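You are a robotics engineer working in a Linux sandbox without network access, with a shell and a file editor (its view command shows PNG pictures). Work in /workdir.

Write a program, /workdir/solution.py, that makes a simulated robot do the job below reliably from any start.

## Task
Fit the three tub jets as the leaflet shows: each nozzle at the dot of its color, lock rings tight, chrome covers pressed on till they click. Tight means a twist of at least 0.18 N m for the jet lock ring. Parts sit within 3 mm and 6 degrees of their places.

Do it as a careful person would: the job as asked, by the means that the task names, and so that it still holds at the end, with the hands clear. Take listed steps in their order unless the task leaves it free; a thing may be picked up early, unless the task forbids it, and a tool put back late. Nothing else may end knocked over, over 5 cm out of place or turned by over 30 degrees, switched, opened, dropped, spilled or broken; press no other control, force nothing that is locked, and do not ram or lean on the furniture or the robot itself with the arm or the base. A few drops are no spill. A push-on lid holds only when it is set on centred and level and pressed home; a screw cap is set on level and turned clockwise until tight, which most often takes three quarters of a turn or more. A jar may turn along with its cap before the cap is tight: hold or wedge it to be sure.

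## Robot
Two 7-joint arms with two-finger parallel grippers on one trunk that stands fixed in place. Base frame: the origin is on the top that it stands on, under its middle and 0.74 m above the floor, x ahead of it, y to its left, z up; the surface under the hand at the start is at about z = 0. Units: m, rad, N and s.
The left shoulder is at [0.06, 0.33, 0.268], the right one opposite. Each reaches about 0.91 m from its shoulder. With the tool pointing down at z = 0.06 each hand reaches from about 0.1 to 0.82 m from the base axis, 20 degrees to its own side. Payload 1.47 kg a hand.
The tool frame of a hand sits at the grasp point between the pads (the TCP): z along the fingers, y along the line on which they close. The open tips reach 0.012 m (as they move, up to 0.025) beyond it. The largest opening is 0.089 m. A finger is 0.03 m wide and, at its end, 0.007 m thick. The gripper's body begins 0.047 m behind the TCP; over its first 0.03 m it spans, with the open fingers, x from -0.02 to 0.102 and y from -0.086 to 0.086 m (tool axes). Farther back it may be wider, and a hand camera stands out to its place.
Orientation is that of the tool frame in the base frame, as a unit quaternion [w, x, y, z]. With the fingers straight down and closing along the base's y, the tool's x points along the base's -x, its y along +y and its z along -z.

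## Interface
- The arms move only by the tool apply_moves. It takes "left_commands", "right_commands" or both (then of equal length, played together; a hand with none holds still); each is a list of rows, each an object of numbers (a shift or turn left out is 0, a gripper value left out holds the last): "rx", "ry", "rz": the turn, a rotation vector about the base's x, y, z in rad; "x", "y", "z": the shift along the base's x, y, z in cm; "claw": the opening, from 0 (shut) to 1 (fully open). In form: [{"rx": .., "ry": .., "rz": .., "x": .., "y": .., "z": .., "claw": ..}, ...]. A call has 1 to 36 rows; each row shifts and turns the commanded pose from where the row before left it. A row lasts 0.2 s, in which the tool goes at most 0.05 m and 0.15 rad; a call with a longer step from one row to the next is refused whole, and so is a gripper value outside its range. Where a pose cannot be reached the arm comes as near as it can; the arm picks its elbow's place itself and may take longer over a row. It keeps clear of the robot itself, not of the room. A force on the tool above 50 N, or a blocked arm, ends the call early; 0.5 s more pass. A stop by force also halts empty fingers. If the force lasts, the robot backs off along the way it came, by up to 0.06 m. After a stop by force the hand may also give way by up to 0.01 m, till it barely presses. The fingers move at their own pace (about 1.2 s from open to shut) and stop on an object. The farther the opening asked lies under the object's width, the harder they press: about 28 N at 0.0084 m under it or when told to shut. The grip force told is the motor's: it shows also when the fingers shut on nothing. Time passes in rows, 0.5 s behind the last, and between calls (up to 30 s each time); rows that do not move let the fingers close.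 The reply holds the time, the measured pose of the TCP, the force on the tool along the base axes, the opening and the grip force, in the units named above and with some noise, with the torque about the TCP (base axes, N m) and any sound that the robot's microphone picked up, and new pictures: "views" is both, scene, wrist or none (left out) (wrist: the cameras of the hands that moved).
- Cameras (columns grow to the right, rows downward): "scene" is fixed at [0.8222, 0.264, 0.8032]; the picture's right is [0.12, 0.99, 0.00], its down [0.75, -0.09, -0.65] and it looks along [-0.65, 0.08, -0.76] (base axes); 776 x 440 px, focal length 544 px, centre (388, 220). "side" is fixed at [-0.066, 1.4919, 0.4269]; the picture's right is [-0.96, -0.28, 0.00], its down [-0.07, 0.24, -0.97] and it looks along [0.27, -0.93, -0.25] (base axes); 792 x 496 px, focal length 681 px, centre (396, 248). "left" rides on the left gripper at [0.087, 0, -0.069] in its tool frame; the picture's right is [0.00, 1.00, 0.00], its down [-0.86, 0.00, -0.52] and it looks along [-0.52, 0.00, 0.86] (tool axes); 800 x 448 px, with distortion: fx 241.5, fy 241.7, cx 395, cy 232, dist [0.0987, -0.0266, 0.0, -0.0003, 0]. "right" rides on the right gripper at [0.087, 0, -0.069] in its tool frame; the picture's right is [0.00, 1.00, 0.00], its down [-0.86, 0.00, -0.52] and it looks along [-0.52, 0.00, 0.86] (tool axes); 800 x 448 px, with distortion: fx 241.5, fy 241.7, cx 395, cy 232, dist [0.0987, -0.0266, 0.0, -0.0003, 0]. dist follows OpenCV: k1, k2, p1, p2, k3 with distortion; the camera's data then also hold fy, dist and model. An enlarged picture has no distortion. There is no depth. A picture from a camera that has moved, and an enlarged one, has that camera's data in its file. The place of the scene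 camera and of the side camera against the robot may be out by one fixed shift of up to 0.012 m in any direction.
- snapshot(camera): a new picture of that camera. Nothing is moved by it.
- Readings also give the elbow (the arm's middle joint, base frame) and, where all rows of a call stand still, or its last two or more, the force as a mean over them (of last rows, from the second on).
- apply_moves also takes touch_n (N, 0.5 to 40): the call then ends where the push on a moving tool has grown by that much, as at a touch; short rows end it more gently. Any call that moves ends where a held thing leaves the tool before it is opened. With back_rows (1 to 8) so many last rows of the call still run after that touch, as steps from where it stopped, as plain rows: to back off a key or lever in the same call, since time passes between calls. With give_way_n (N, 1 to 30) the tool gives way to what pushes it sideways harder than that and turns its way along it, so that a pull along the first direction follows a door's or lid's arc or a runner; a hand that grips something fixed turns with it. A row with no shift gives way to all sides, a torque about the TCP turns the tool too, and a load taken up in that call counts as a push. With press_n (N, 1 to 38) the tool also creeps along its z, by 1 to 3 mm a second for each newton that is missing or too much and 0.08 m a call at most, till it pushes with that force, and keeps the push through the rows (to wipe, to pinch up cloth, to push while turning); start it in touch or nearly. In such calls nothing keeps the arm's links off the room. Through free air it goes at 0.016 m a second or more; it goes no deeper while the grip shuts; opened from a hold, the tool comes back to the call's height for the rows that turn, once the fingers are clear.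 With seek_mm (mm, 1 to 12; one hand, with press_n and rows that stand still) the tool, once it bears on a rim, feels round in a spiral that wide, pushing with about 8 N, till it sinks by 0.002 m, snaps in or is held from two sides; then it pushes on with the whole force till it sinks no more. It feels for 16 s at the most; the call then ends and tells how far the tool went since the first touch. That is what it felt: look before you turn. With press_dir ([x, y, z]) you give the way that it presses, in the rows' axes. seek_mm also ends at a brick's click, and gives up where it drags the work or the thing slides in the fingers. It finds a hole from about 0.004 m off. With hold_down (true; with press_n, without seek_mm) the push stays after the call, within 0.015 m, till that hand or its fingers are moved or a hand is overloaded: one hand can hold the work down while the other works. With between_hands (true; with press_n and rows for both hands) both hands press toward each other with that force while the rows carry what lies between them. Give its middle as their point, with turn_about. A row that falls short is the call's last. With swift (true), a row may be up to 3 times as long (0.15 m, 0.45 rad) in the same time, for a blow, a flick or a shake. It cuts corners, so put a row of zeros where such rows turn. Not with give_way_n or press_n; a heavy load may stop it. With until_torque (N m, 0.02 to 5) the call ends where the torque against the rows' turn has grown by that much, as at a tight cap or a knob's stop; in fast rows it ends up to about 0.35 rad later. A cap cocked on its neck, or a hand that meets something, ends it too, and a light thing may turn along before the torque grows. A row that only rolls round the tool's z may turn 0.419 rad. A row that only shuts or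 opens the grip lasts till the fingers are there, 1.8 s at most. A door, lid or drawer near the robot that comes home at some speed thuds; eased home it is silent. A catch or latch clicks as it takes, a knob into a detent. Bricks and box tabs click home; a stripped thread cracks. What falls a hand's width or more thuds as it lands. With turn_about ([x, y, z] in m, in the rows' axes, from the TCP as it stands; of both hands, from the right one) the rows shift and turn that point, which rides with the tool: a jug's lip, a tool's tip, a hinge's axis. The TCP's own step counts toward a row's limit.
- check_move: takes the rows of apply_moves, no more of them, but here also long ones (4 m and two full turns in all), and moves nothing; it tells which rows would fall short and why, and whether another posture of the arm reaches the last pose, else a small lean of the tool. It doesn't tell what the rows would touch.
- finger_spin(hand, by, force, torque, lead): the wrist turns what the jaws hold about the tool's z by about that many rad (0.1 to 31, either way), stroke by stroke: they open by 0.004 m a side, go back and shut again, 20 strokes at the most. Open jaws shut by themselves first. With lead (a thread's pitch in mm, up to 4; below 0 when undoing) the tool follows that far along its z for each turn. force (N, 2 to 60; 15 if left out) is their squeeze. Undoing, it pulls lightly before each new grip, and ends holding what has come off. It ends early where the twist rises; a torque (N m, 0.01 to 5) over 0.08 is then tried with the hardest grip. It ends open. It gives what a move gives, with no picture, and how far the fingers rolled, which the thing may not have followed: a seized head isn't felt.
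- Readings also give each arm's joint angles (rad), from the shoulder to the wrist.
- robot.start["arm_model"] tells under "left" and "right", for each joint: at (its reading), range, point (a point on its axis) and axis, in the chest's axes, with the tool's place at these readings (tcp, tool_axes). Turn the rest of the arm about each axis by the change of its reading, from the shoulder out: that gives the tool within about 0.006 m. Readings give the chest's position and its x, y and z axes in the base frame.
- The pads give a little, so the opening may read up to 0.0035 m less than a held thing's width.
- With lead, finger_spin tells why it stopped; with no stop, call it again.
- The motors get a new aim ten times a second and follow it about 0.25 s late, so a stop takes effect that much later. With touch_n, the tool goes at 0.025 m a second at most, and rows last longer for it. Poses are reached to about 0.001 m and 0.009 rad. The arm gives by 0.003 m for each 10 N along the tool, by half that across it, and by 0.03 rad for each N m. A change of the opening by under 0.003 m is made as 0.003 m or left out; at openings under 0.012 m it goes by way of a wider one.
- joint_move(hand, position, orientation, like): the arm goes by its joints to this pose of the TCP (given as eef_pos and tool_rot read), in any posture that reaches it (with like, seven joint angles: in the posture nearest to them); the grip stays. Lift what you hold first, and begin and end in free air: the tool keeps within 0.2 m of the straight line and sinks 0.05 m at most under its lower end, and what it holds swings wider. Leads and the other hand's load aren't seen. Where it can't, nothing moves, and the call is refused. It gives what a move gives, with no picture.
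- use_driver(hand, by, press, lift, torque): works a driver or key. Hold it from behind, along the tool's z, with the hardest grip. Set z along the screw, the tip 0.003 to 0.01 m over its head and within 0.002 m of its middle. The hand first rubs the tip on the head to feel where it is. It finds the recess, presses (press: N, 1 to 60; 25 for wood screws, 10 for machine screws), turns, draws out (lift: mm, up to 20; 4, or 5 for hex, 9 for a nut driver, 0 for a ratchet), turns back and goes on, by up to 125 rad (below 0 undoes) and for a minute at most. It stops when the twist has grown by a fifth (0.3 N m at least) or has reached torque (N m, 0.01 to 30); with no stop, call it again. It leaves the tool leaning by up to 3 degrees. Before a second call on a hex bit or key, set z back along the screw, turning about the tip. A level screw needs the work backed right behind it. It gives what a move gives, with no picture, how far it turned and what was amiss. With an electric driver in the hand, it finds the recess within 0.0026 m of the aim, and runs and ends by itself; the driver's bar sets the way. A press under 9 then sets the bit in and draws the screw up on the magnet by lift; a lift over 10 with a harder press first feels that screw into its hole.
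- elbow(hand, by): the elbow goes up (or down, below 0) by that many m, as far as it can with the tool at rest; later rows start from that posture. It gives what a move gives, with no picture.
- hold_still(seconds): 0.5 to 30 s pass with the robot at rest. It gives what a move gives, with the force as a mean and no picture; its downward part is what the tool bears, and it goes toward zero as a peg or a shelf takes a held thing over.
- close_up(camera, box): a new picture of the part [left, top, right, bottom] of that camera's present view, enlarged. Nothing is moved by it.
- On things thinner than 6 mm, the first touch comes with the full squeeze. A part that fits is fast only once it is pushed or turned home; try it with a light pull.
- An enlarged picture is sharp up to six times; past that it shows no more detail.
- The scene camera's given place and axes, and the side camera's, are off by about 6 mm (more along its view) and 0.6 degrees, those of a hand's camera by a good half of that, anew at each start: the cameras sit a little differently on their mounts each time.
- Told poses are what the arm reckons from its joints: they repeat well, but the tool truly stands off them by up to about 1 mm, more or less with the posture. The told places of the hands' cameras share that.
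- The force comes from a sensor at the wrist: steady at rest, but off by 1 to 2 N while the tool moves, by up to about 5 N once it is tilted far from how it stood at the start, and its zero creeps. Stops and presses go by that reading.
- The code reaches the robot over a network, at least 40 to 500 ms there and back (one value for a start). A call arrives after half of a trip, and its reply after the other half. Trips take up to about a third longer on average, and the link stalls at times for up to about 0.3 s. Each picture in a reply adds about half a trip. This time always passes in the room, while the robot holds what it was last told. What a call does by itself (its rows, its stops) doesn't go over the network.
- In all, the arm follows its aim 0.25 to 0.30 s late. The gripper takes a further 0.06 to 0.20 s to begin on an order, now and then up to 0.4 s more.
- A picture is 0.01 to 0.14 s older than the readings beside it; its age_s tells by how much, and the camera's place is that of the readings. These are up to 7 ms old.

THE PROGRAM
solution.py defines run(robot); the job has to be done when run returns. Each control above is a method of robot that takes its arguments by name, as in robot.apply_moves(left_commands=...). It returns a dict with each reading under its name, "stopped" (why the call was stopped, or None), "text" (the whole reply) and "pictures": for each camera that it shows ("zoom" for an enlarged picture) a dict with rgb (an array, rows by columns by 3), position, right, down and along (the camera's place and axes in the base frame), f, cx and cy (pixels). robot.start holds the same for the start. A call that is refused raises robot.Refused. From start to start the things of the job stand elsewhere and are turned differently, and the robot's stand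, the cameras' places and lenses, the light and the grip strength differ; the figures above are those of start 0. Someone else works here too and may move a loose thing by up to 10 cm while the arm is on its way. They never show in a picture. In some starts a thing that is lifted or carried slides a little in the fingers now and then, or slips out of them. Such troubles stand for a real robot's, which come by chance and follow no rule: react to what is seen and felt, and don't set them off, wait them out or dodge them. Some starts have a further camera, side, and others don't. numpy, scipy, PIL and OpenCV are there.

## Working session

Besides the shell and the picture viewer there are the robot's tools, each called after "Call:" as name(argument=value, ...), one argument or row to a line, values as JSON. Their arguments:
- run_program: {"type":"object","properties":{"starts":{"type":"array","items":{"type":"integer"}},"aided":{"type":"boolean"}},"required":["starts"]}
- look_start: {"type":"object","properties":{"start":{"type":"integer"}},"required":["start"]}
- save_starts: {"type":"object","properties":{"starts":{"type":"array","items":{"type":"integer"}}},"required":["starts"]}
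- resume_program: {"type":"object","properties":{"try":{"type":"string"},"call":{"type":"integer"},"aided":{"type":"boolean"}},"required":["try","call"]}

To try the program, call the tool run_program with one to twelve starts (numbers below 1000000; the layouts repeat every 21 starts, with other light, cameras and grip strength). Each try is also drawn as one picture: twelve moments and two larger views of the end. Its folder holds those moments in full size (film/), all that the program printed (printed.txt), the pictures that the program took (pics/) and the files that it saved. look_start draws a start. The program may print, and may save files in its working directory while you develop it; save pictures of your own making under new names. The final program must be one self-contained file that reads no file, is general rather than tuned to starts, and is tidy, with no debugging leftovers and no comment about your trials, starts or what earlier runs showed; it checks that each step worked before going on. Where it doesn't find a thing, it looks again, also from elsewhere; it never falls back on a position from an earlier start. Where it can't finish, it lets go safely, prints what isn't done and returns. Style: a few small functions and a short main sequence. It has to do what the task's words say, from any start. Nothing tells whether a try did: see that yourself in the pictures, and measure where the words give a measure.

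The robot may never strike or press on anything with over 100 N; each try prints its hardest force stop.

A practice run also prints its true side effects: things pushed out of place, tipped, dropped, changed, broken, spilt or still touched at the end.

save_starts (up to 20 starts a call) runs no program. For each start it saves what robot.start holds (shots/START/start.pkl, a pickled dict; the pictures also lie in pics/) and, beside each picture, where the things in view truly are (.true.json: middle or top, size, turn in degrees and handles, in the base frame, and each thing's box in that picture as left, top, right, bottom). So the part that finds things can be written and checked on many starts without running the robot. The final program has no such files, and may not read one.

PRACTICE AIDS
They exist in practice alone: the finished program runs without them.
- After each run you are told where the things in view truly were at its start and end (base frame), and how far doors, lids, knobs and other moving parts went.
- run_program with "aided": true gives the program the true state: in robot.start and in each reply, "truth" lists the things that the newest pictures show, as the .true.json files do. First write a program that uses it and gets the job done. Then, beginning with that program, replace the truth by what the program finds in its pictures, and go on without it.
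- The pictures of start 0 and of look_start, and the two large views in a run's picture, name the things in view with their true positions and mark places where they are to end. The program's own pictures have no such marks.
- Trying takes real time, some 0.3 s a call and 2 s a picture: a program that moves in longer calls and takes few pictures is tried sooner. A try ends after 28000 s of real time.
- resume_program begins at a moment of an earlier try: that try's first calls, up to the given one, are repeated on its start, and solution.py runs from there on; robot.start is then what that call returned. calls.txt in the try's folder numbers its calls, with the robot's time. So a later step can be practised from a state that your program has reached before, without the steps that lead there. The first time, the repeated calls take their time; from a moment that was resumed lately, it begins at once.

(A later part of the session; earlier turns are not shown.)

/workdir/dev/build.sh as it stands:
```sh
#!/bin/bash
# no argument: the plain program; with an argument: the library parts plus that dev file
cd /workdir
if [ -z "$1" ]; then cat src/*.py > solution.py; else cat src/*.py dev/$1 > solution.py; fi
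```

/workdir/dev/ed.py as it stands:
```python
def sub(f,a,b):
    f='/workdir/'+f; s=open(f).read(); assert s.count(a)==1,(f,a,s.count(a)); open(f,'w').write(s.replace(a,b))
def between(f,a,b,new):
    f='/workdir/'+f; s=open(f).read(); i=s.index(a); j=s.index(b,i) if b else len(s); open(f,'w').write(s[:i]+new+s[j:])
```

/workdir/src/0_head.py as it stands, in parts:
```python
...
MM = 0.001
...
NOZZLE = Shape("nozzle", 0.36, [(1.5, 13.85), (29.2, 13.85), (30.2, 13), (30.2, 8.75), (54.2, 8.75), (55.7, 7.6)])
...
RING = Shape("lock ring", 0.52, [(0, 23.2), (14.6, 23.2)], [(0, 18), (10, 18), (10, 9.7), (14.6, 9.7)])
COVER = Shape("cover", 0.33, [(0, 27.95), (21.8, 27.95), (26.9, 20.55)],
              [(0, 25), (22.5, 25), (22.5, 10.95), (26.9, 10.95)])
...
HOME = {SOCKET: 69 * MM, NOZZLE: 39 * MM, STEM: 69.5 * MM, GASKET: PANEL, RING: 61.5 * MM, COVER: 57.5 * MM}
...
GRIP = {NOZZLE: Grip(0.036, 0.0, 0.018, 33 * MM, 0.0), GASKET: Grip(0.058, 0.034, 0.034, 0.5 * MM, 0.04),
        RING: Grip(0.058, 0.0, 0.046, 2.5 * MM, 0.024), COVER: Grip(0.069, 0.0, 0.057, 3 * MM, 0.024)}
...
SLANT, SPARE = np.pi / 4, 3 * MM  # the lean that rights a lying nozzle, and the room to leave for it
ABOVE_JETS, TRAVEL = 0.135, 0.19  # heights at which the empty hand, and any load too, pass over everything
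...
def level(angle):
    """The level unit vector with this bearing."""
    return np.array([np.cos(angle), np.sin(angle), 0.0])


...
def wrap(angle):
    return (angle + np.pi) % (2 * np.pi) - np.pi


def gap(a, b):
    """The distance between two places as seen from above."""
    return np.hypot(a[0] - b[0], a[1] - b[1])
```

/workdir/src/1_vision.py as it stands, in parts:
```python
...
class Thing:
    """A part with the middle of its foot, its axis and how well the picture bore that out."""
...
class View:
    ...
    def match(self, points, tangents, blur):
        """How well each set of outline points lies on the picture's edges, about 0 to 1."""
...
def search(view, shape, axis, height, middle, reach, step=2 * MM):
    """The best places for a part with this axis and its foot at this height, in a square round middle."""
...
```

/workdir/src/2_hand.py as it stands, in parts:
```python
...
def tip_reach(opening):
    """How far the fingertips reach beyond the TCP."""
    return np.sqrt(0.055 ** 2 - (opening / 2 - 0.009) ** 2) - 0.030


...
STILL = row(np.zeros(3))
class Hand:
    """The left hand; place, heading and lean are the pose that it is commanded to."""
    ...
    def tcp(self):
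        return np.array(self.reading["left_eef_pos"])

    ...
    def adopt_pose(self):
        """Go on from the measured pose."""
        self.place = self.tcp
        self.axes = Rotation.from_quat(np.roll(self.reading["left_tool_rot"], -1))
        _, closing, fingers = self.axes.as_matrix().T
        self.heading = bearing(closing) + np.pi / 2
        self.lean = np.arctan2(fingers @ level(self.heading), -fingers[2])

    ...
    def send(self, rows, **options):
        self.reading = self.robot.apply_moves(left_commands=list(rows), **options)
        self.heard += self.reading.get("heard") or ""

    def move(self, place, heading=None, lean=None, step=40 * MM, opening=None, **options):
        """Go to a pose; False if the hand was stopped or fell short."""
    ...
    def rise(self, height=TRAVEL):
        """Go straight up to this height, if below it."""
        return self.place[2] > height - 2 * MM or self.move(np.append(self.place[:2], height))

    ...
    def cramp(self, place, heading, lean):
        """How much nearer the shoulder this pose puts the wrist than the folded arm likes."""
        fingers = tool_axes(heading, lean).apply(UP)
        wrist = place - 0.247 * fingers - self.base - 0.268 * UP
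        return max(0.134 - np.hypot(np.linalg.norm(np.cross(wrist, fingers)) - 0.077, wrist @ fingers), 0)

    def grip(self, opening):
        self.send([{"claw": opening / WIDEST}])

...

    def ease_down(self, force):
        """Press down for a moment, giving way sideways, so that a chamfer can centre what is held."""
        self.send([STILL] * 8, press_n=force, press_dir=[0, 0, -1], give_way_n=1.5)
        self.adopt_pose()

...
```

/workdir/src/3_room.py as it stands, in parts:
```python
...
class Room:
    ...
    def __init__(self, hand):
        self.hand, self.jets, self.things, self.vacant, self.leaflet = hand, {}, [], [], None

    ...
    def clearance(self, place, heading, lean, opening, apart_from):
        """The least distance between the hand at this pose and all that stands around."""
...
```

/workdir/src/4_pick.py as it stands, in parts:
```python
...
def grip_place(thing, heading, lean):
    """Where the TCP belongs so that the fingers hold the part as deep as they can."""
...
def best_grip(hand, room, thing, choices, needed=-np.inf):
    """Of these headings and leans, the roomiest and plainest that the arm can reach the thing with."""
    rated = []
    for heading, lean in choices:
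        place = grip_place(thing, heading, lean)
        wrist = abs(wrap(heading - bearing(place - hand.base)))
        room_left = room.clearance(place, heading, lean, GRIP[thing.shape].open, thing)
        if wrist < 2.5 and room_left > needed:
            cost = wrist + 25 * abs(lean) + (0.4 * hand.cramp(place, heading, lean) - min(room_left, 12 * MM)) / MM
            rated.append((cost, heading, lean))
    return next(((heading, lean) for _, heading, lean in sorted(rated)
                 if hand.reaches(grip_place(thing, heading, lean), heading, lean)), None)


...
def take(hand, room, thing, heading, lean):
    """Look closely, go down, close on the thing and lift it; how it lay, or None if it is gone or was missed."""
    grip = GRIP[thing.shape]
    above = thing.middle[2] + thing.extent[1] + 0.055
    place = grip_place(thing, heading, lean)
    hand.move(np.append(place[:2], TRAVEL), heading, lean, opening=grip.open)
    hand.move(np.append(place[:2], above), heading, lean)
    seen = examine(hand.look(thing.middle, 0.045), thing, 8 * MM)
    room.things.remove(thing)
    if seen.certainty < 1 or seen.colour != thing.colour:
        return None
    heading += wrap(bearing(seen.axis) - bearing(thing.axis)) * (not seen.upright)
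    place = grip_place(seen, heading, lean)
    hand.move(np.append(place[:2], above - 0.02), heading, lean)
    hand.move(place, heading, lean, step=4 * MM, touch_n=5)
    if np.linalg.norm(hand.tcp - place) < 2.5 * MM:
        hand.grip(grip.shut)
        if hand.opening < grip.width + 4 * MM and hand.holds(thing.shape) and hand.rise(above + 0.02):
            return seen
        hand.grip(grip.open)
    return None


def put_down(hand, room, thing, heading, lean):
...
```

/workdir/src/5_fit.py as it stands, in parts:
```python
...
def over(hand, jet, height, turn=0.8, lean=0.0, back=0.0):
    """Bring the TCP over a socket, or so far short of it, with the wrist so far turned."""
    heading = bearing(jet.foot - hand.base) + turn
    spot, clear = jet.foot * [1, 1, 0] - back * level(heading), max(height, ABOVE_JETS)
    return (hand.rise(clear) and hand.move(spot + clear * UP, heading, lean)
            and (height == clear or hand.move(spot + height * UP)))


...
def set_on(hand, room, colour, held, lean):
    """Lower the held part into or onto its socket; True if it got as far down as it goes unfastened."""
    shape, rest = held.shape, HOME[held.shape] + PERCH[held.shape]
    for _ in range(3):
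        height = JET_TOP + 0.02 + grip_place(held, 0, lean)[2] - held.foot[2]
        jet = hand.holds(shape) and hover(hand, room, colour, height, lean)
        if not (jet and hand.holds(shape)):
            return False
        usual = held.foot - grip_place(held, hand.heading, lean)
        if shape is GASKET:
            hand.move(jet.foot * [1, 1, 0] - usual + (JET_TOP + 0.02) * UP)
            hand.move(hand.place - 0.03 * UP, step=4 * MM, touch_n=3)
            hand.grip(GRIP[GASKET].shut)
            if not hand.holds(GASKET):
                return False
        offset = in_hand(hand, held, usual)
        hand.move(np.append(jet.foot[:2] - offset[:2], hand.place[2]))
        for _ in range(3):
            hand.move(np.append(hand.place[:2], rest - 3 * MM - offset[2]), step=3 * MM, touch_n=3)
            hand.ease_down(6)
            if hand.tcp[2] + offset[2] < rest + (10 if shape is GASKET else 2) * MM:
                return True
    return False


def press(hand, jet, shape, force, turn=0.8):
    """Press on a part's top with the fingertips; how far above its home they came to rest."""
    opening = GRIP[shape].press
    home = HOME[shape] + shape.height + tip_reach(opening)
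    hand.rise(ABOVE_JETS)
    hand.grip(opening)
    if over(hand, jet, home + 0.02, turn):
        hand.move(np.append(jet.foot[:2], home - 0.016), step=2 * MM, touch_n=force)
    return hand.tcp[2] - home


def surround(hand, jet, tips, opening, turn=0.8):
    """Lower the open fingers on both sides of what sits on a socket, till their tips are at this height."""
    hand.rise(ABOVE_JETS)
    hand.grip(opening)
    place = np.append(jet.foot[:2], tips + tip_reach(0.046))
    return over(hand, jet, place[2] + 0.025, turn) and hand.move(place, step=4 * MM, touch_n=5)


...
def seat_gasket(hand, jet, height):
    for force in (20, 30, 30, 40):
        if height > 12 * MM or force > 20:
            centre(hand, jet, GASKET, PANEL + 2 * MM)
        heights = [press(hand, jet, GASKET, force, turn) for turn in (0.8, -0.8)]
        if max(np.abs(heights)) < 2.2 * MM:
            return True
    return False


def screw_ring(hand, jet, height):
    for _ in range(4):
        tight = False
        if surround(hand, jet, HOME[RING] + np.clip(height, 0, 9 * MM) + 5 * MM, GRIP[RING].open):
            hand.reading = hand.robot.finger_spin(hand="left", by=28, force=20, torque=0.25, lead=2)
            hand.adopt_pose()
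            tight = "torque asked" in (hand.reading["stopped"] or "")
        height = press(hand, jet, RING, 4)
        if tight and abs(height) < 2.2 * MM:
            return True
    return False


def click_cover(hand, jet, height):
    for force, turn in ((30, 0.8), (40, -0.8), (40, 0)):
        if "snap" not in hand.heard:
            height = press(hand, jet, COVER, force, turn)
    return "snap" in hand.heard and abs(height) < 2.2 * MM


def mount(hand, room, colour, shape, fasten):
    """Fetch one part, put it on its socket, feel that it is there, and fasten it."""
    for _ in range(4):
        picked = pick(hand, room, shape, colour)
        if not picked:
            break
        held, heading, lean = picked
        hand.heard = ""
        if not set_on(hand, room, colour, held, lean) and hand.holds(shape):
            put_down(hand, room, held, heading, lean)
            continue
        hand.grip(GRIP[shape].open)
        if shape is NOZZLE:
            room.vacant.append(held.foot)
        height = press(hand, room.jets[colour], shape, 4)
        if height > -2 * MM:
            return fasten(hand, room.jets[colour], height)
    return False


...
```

```bash
cd /workdir && cat > dev/x4.py <<'EOF'
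def run(robot):
    robot.start = robot.hold_still(seconds=0.5) | {'pictures': robot.snapshot(camera='left')['pictures'], 'arm_model': {'left': {'point': [[0.06,0.33,0]]}}}
    hand = Hand(robot); hand.lean = 0
    out = open('log.txt','w')
    def show(tag, text=False):
        r = hand.reading
        print(r['clock'], tag, np.round(hand.tcp*1000,1), 'h/l', round(hand.heading,2), round(hand.lean,2), 'q', r['left_joint angles'], 'elbow', r['left_elbow'], r['stopped'], r['text'].split('left_elbow')[1][25:].split('right_eef')[0].replace('\n',' '), file=out, flush=True)
    def up():
        hand.reading = robot.elbow(hand='left', by=0.3); show('elbow')
    show('start'); up(); up()
    thing = Thing(NOZZLE, np.array([.1375,.5014,.0139]), -level(0.094))
    place = grip_place(thing, 0.094, SLANT)
    print(hand.move(np.append(place[:2], TRAVEL), 0.094, SLANT, opening=0.036), file=out); show('travel'); up()
    for z in (0.15, 0.12, 0.09, 0.07, 0.05):
        ok = hand.move(np.append(place[:2], z), 0.094, SLANT); show(f'z {z} {ok}', not ok); up()
EOF
dev/build.sh x4.py; cat dev/k2.py
```

```text
from env import *
M=pickle.load(open('/workdir/shots/3/start.pkl','rb'))['arm_model']['left']
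at,P,A,RG=(np.array(M[k]) for k in ('at','point','axis','range')); Z=np.array([0,0,0.268])
def fk(q):
    R=np.eye(3); t=np.zeros(3); pts=[]
    for i in range(7):
        pts.append(R@P[i]+t+Z)
        r=Rotation.from_rotvec(unit(A[i])*(q[i]-at[i])).as_matrix(); t=R@(P[i]-r@P[i])+t; R=R@r
    return R@np.array(M['tcp'])+t+Z, R@np.array(M['tool_axes']).T, np.array(pts)
def ik(p,h,l):
    az=bearing(p-[.06,.33,0]); T=tool_axes(h,l); best=None
    for q1 in (-az,-az-0.8,-az+.8):
        q0=np.array([q1,-0.5,0,2.4,0,1.3-l,wrap(h-az)])
        def res(q):
            t,R,_=fk(q); return np.r_[(t-p)*1000,(Rotation.from_matrix(R)*T.inv()).as_rotvec()*200,q[2]*.3]
        s=least_squares(res,np.clip(q0,RG[:,0]+.01,RG[:,1]-.01),bounds=RG.T)
        if best is None or s.cost<best.cost: best=s
    return best.x,np.linalg.norm(best.fun[:6]),fk(best.x)[2][3]
def D(p,h,l):
    z=tool_axes(h,l).apply(UP); v=p-.247*z-[.06,.33,.268]; a=v@z; return np.hypot(np.linalg.norm(v-a*z)-.077,a)
if __name__=='__main__':
    t,R,pts=fk([-0.613,-1.957,-1.571,3.159,-1.562,1.962,-0.497]); print(t,np.linalg.norm(pts[4]-pts[0]),pts[3])
    L=Thing(NOZZLE,np.array([.1375,.5014,.0139]),-level(0.094))
    for name,t,h,l in [('lying',L,.094,SLANT),('lying',L,.094,0),('lying',L,.094,-.3),('lying',L,.094,-.5)]+[(f'up{x,y}',Thing(NOZZLE,np.array([x,y,0]),UP),bearing(np.array([x-.06,y-.33])),l) for x,y in ((.116,.491),(.108,.438)) for l in (0,-.3,-.5)]+[('ring mid',Thing(RING,np.array([.253,.35,.062]),UP),1,0),('gask',Thing(GASKET,np.array([.213,.135,.014]),UP),0,0)]:
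        for dz in (0,0.16):
            p=grip_place(t,h,l)+dz*UP; q,e,el=ik(p,h,l); print(name,round(l,2),dz,'D %.3f'%D(p,h,l),np.round(q,2),'err %.1f'%e,np.round(el,2))
```

Call:
resume_program(
  try="023_start3",
  call=83,
)

```text
start 3: the program ran to its end; ended at 203 s after 16 calls; force stops 0; side effects: none; picture: runs/025_start3/film.png
truly, at the start (base frame, m): blue jet nozzle middle [0.268, 0.575, 0.035], turned -179.0 degrees; jet gasket middle [0.213, 0.035, 0.017], turned -90.0 degrees; yellow jet nozzle middle [0.11, 0.499, 0.014], turned -85.0 degrees; jet gasket middle [0.258, -0.05, 0.017], turned -90.0 degrees; grey jet nozzle middle [0.265, 0.501, 0.035], turned 9.0 degrees; jet gasket middle [0.303, 0.035, 0.017], turned -90.0 degrees; jet lock ring middle [0.443, 0.498, 0.015], turned 42.0 degrees; chrome jet cover middle [0.424, 0.179, 0.021], turned -139.0 degrees; jet lock ring middle [0.403, 0.415, 0.015], turned -90.0 degrees; chrome jet cover middle [0.375, 0.09, 0.021], turned 170.0 degrees; jet lock ring middle [0.374, 0.33, 0.015], turned -111.0 degrees; chrome jet cover middle [0.436, -0.002, 0.021], turned -111.0 degrees; jet panel middle [0.253, 0.25, 0.039], turned -90.0 degrees; tub jets board middle [0.328, 0.25, 0.007], turned -90.0 degrees; tub jets leaflet middle [0.6, 0.25, 0.133], turned -90.0 degrees
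truly, at the end (base frame, m): blue jet nozzle middle [0.252, 0.35, 0.067], turned -177.0 degrees; jet gasket middle [0.213, 0.035, 0.017], turned -90.0 degrees; yellow jet nozzle middle [0.11, 0.499, 0.014], turned -85.0 degrees; jet gasket middle [0.258, -0.05, 0.017], turned -90.0 degrees; grey jet nozzle middle [0.253, 0.15, 0.067], turned -28.0 degrees; jet gasket middle [0.303, 0.035, 0.017], turned -90.0 degrees; jet lock ring middle [0.443, 0.498, 0.015], turned 42.0 degrees; chrome jet cover middle [0.424, 0.179, 0.021], turned -139.0 degrees; jet lock ring middle [0.403, 0.415, 0.015], turned -90.0 degrees; chrome jet cover middle [0.375, 0.09, 0.021], turned 170.0 degrees; jet lock ring middle [0.374, 0.33, 0.015], turned -111.0 degrees; chrome jet cover middle [0.436, -0.002, 0.021], turned -111.0 degrees; jet panel middle [0.253, 0.25, 0.039], turned -90.0 degrees; teal pajama top middle [0.31, -0.328, 0.022], its own corners (two of the hem, then the upper outer ends) [[0.333, -0.379, 0.003], [0.304, -0.324, 0.002], [0.372, -0.296, 0.001], [0.195, -0.372, 0.002]], the middle of its top edge [0.275, -0.283, 0.002], 22% lying open; tub jets board middle [0.328, 0.25, 0.007], turned -90.0 degrees; folded pajama top middle [0.577, -0.364, 0.031], turned 1.0 degrees
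```

```bash
cd /workdir && cat runs/025_start3/log.txt
```

```text
180.2 start [110.7 502.7 230.2] h/l 1.29 0 q [-0.354, -1.41, -0.552, 2.772, -0.548, 1.723, 0.745] elbow [-0.2142, 0.258, 0.359] None  
182.9 elbow [110.9 502.7 230. ] h/l 1.29 0 q [-1.07, -1.155, -0.15, 2.82, -0.136, 1.475, 0.173] elbow [-0.066, 0.117, 0.434] None left hand out of reach, approached as far as the arm can: row 1 
184.3 elbow [110.9 502.7 230.3] h/l 1.29 0 q [-1.068, -1.157, -0.152, 2.819, -0.138, 1.477, 0.175] elbow [-0.0659, 0.117, 0.4331] None ] left hand out of reach, approached as far as the arm can: row 1 
True
187.8 travel [ 77.2 496.1 189.2] h/l 0.09 0.79 q [-1.176, -1.84, -1.22, 2.927, -0.536, 1.62, -1.145] elbow [-0.0959, 0.0842, 0.208] None ] 
189.1 elbow [ 77.3 496.2 189.3] h/l 0.09 0.79 q [-1.197, -1.787, -1.203, 2.934, -0.504, 1.592, -1.185] elbow [-0.0911, 0.078, 0.2239] None ] left hand out of reach, approached as far as the arm can: row 1 
190.6 z 0.15 True [ 77.7 495.9 150.5] h/l 0.09 0.79 q [-1.258, -1.89, -1.422, 2.971, -0.719, 1.653, -1.176] elbow [-0.0749, 0.0792, 0.1828] None 8] 
191.9 elbow [ 77.9 495.9 150.3] h/l 0.09 0.79 q [-1.258, -1.888, -1.421, 2.971, -0.719, 1.653, -1.175] elbow [-0.0758, 0.0791, 0.1841] None 1] left hand out of reach, approached as far as the arm can: row 1 
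193.7 z 0.12 True [ 78.1 495.8 119.6] h/l 0.09 0.79 q [-1.328, -1.979, -1.616, 2.983, -0.901, 1.733, -1.176] elbow [-0.0549, 0.0829, 0.1499] None 9] 
195.0 elbow [ 78.2 495.9 119.8] h/l 0.09 0.79 q [-1.326, -1.979, -1.614, 2.983, -0.901, 1.733, -1.176] elbow [-0.0561, 0.083, 0.1499] None ] left hand out of reach, approached as far as the arm can: row 1 
196.3 z 0.09 False [ 77.8 496.  117.5] h/l 0.1 0.78 q [-1.332, -1.974, -1.627, 2.985, -0.909, 1.731, -1.182] elbow [-0.0549, 0.082, 0.1499] None ] left hand out of reach, approached as far as the arm can: row 1 (row 1: the arm would meet the robot's body; short by 0.027 m and 0.0 rad) 
197.8 elbow [ 77.7 496.  117.5] h/l 0.1 0.78 q [-1.332, -1.974, -1.625, 2.985, -0.909, 1.731, -1.182] elbow [-0.0549, 0.082, 0.1499] None ] left hand out of reach, approached as far as the arm can: row 1 
199.0 z 0.07 False [ 77.7 496.  117.5] h/l 0.1 0.78 q [-1.332, -1.974, -1.625, 2.985, -0.909, 1.731, -1.182] elbow [-0.0549, 0.082, 0.1499] None ] left hand out of reach, approached as far as the arm can: row 1 (row 1: the arm would meet the robot's body; short by 0.024 m and 0.0 rad) 
200.4 elbow [ 77.7 496.  117.5] h/l 0.1 0.78 q [-1.332, -1.974, -1.625, 2.985, -0.909, 1.731, -1.183] elbow [-0.0549, 0.082, 0.1499] None ] left hand out of reach, approached as far as the arm can: row 1 
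201.6 z 0.05 False [ 77.7 496.  117.5] h/l 0.1 0.78 q [-1.332, -1.974, -1.625, 2.985, -0.909, 1.731, -1.183] elbow [-0.0549, 0.082, 0.1499] None ] left hand out of reach, approached as far as the arm can: row 1 (row 1: the arm would meet the robot's body; short by 0.034 m and 0.0 rad) 
202.9 elbow [ 77.7 496.  117.5] h/l 0.1 0.78 q [-1.332, -1.974, -1.625, 2.985, -0.909, 1.731, -1.183] elbow [-0.0549, 0.082, 0.1499] None ] left hand out of reach, approached as far as the arm can: row 1 
```

```bash
cd /workdir && cat > dev/x5.py <<'EOF'
def run(robot):
    robot.start = robot.hold_still(seconds=0.5) | {'pictures': robot.snapshot(camera='left')['pictures'], 'arm_model': {'left': {'point': [[0.06,0.33,0]]}}}
    hand = Hand(robot); hand.lean = 0
    out = open('log.txt','w')
    def show(tag):
        r = hand.reading
        print(r['clock'], tag, np.round(hand.tcp*1000,1), r['left_grip_width'], r['left_force'], r['left_ft_torque'], r['stopped'], r.get('heard'), file=out, flush=True)
    show('start')
    for f in (10, 15, 20, 25, 30, 35, 38):
        hand.send([STILL]*8, press_n=f, press_dir=[0,0,-1]); show(f)
        if hand.heard: break
    hand.adopt_pose(); hand.rise(0.135); show('up')
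EOF
dev/build.sh x5.py
```

```text
(no output)
```

Call:
resume_program(
  try="023_start6",
  call=472,
)

```text
start 6: the program ran to its end; ended at 931 s after 5 calls; force stops 0; side effects: none; picture: runs/026_start6/film.png
truly, at the start (base frame, m): blue jet nozzle middle [0.195, 0.656, 0.035], turned 29.0 degrees; jet gasket middle [0.213, 0.135, 0.017], turned -90.0 degrees; yellow jet nozzle middle [0.108, 0.438, 0.028], turned 43.0 degrees; jet gasket middle [0.258, 0.05, 0.017], turned -90.0 degrees; grey jet nozzle middle [0.196, 0.564, 0.035], turned -50.0 degrees; jet gasket middle [0.303, 0.135, 0.017], turned -90.0 degrees; jet lock ring middle [0.403, 0.6, 0.015], turned -90.0 degrees; chrome jet cover middle [0.403, 0.28, 0.021], turned -90.0 degrees; jet lock ring middle [0.368, 0.53, 0.015], turned 172.0 degrees; chrome jet cover middle [0.403, 0.19, 0.021], turned -90.0 degrees; jet lock ring middle [0.361, 0.404, 0.015], turned 3.0 degrees; chrome jet cover middle [0.378, 0.075, 0.021], turned -137.0 degrees; jet panel middle [0.253, 0.35, 0.039], turned -90.0 degrees; tub jets board middle [0.328, 0.35, 0.007], turned -90.0 degrees; tub jets leaflet middle [0.6, 0.35, 0.133], turned -90.0 degrees; teal pajama top middle [0.31, -0.228, 0.022], its own corners (two of the hem, then the upper outer ends) [[0.333, -0.279, 0.003], [0.304, -0.224, 0.002], [0.372, -0.196, 0.001], [0.195, -0.272, 0.002]], the middle of its top edge [0.275, -0.183, 0.002], 22% lying open
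truly, at the end (base frame, m): blue jet nozzle middle [0.252, 0.449, 0.067], turned 37.0 degrees; jet gasket middle [0.253, 0.249, 0.059], turned -55.0 degrees; yellow jet nozzle middle [0.252, 0.349, 0.067], turned 27.0 degrees; jet gasket middle [0.252, 0.45, 0.059], turned -1.0 degrees; grey jet nozzle middle [0.253, 0.249, 0.067], turned -85.0 degrees; jet lock ring middle [0.252, 0.449, 0.069], turned -76.0 degrees; chrome jet cover middle [0.252, 0.249, 0.071], turned -57.0 degrees; jet lock ring middle [0.252, 0.349, 0.069], turned -170.0 degrees; chrome jet cover middle [0.252, 0.349, 0.071], turned -19.0 degrees; jet lock ring middle [0.252, 0.249, 0.069], turned -9.0 degrees; chrome jet cover middle [0.252, 0.45, 0.071], turned -21.0 degrees; jet panel middle [0.252, 0.349, 0.039], turned -90.0 degrees; tub jets board middle [0.328, 0.35, 0.007], turned -90.0 degrees; teal pajama top middle [0.31, -0.228, 0.022], its own corners (two of the hem, then the upper outer ends) [[0.333, -0.279, 0.003], [0.304, -0.224, 0.002], [0.372, -0.196, 0.001], [0.195, -0.272, 0.002]], the middle of its top edge [0.275, -0.183, 0.002], 22% lying open; tub jets leaflet middle [0.6, 0.35, 0.133], turned -90.0 degrees; folded pajama top middle [0.577, -0.264, 0.031], turned 1.0 degrees
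```

```bash
cd /workdir && cat runs/026_start6/log.txt
```

```text
925.5 start [251.2 448.1 110.5] 0.024 [-0.7, 0.4, 0.4] [-0.04, -0.12, 0.01] None None
927.8 10 [253.2 448.8 110.1] 0.0245 [-1.7, -1.2, 11.1] [-0.09, 0.0, 0.01] None None
930.0 15 [253.5 448.8 109.7] 0.0245 [-3.5, -2.9, 15.9] [-0.14, 0.13, -0.05] None snap
930.9 up [251.9 448.3 128.3] 0.024 [-0.6, 0.2, 0.4] [-0.02, -0.1, 0.01] None None
```

```bash
cd /workdir/dev && cat ed.py
```

```text
def sub(f,a,b):
    f='/workdir/'+f; s=open(f).read(); assert s.count(a)==1,(f,a,s.count(a)); open(f,'w').write(s.replace(a,b))
def between(f,a,b,new):
    f='/workdir/'+f; s=open(f).read(); i=s.index(a); j=s.index(b,i) if b else len(s); open(f,'w').write(s[:i]+new+s[j:])
```

```bash
cd /workdir/dev && cat > e.py <<'EOF'
from ed import *
sub('src/2_hand.py','''"""How much nearer the shoulder this pose puts the wrist than the folded arm likes."""''','''"""How much nearer the shoulder, or farther behind it, this pose puts the wrist than the arm likes."""''')
sub('src/2_hand.py','''        return max(0.134 - np.hypot(np.linalg.norm(np.cross(wrist, fingers)) - 0.077, wrist @ fingers), 0)''',
'''        span = np.hypot(np.linalg.norm(np.cross(wrist, fingers)) - 0.077, wrist @ fingers)
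        return max(0.134 - span, -wrist[0], 0)''')
sub('src/2_hand.py','''    def ease_down(self, force):
        """Press down for a moment, giving way sideways, so that a chamfer can centre what is held."""
        self.send([STILL] * 8, press_n=force, press_dir=[0, 0, -1], give_way_n=1.5)
''','''    def bear_down(self, force, **options):
        """Press down with this force for a moment."""
        self.send([STILL] * 9, press_n=force, press_dir=[0, 0, -1], **options)
''')
sub('src/5_fit.py','hand.ease_down(6)','hand.bear_down(6, give_way_n=1.5)')
sub('src/3_room.py','''self.hand, self.jets, self.things, self.vacant, self.leaflet = hand, {}, [], [], None''','''self.hand, self.jets, self.leaflet = hand, {}, None
        self.things, self.vacant, self.misses = [], [], []''')
between('src/4_pick.py','''        room_left = room.clearance(place''','''    return next(''','''        misses = sum(gap(spot, place) < 0.02 and abs(wrap(way - heading)) + abs(tilt - lean) < 0.3
                     for spot, way, tilt in room.misses)
        ease = min(room.clearance(place, heading, lean, GRIP[thing.shape].open, thing), 12 * MM)
        ease -= 0.4 * hand.cramp(place, heading, lean) + 10 * MM * misses
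        if wrist < 2.5 and ease > needed:
            rated.append((wrist + 25 * abs(lean) - ease / MM, heading, lean))
''')
sub('src/4_pick.py','''        hand.grip(grip.open)
    return None
''','''        hand.grip(grip.open)
    room.misses.append((place, heading, lean))
    return None
''')
between('src/5_fit.py','def press(','def surround','''def press(hand, jet, shape, force=0, turn=0.8):
    """Feel for a part's top with the fingertips and press on it; how far above its home they came to rest."""
    opening = GRIP[shape].press
    home = HOME[shape] + shape.height + tip_reach(opening)
    hand.rise(ABOVE_JETS)
    hand.grip(opening)
    if over(hand, jet, home + 0.02, turn):
        touched = not hand.move(np.append(jet.foot[:2], home - 8 * MM), step=2 * MM, touch_n=4)
        if touched and force:
            hand.bear_down(force)
    return hand.tcp[2] - home


''')
between('src/5_fit.py','def click_cover','def mount','''def click_cover(hand, jet, height):
    for force, turn in ((30, 0.8), (38, -0.8), (38, 0)):
        height = press(hand, jet, COVER, force, turn)
        hand.rise(ABOVE_JETS)
        if hand.heard.rfind("snap") > hand.heard.rfind("pop") and abs(height) < 2.2 * MM:
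            return True
    return False


''')
sub('src/5_fit.py','press(hand, jet, RING, 4)','press(hand, jet, RING)')
sub('src/5_fit.py','press(hand, room.jets[colour], shape, 4)','press(hand, room.jets[colour], shape)')
sub('src/5_fit.py','(20, 30, 30, 40)','(20, 30, 30, 38)')
EOF
python3 e.py && cd .. && dev/build.sh log.py && python3 -c "import solution" && cat > dev/sum.py <<'EOF'
# sum.py RUN : one line per start with what was out of the ordinary
import sys,glob,re
for d in sorted(glob.glob(f'/workdir/runs/{sys.argv[1]}_start*'),key=lambda s:int(s.split('start')[1])):
    try: L=open(d+'/log.txt').read().split('\n')
    except FileNotFoundError: print(d,'no log'); continue
    ev=[]; cur=''; cnt={}
    def flush():
        exp={'take':1,'set_on':1,'ease':{'nozzle':1,'gasket':3,'ring':1,'cover':2}.get(cur.split()[-1] if cur else '',0),'finge':1}
        odd=[f'{k}x{v}' for k,v in cnt.items() if v>exp.get(k,0)]
        if odd: ev.append(f"{cur}@{at}: {' '.join(odd)}")
    at=0
    for l in L:
        m=re.match(r'\s*(\d+) \[\s*([\d.]+)\]\s+(.*)',l)
        if not m: continue
        n,t,s=m.groups(); w=s.split()
        if w[0]=='mount' and w[1]!='->': flush(); cur=w[1]+' '+w[-1]; cnt={}; at=n
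        for key,hit in (('take',w[0]=='take' and w[1]!='->'),('set_on',w[0]=='set_on' and w[1]!='->'),('ease','ease' in w),('finge',w[0]=='finge'),('stand_up',w[0]=='stand_up' and w[1]!='->'),('put_down',w[0]=='put_down' and w[1]!='->'),('centre',w[0]=='centre' and w[1]!='->'),('MOVEFAIL',w[0]=='MOVE'),('FAILED',s=='mount -> False'),('NOSET',s=='set_on -> False'),('LEFT','leav' in s or 'left the' in s),('check',w[0]=='check')):
            if hit: cnt[key]=cnt.get(key,0)+1
        h=re.search(r"'heard': '([^']*)'",s)
        if h and h.group(1)!='snap': cnt[h.group(1)]=cnt.get(h.group(1),0)+1
    flush(); print(d.split('/')[-1],f'{t}s','|',' | '.join(ev))
EOF
python3 dev/sum.py 023
```

```text
023_start1 1099.7s | blue nozzle@78: MOVEFAILx1 | grey gasket@103: centrex1 | yellow gasket@167: centrex2 | blue ring@356: takex2
023_start3 916.5s | grey nozzle@53: easex2 | yellow nozzle@80: stand_upx8 takex8 MOVEFAILx15 FAILEDx1 | blue gasket@153: MOVEFAILx1 | grey cover@339: takex2
023_start6 953.4s | grey nozzle@29: easex2 | yellow nozzle@55: easex2 | blue nozzle@82: easex2 | yellow gasket@148: MOVEFAILx1 centrex1 | blue gasket@213: LEFTx1 centrex1 | blue cover@447: FAILEDx1
023_start19 1005.0s | yellow nozzle@53: stand_upx1 takex2 put_downx1 easex2 MOVEFAILx1 | blue nozzle@97: stand_upx2 takex3 put_downx2 | grey gasket@157: centrex1 | blue cover@468: popx1
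```

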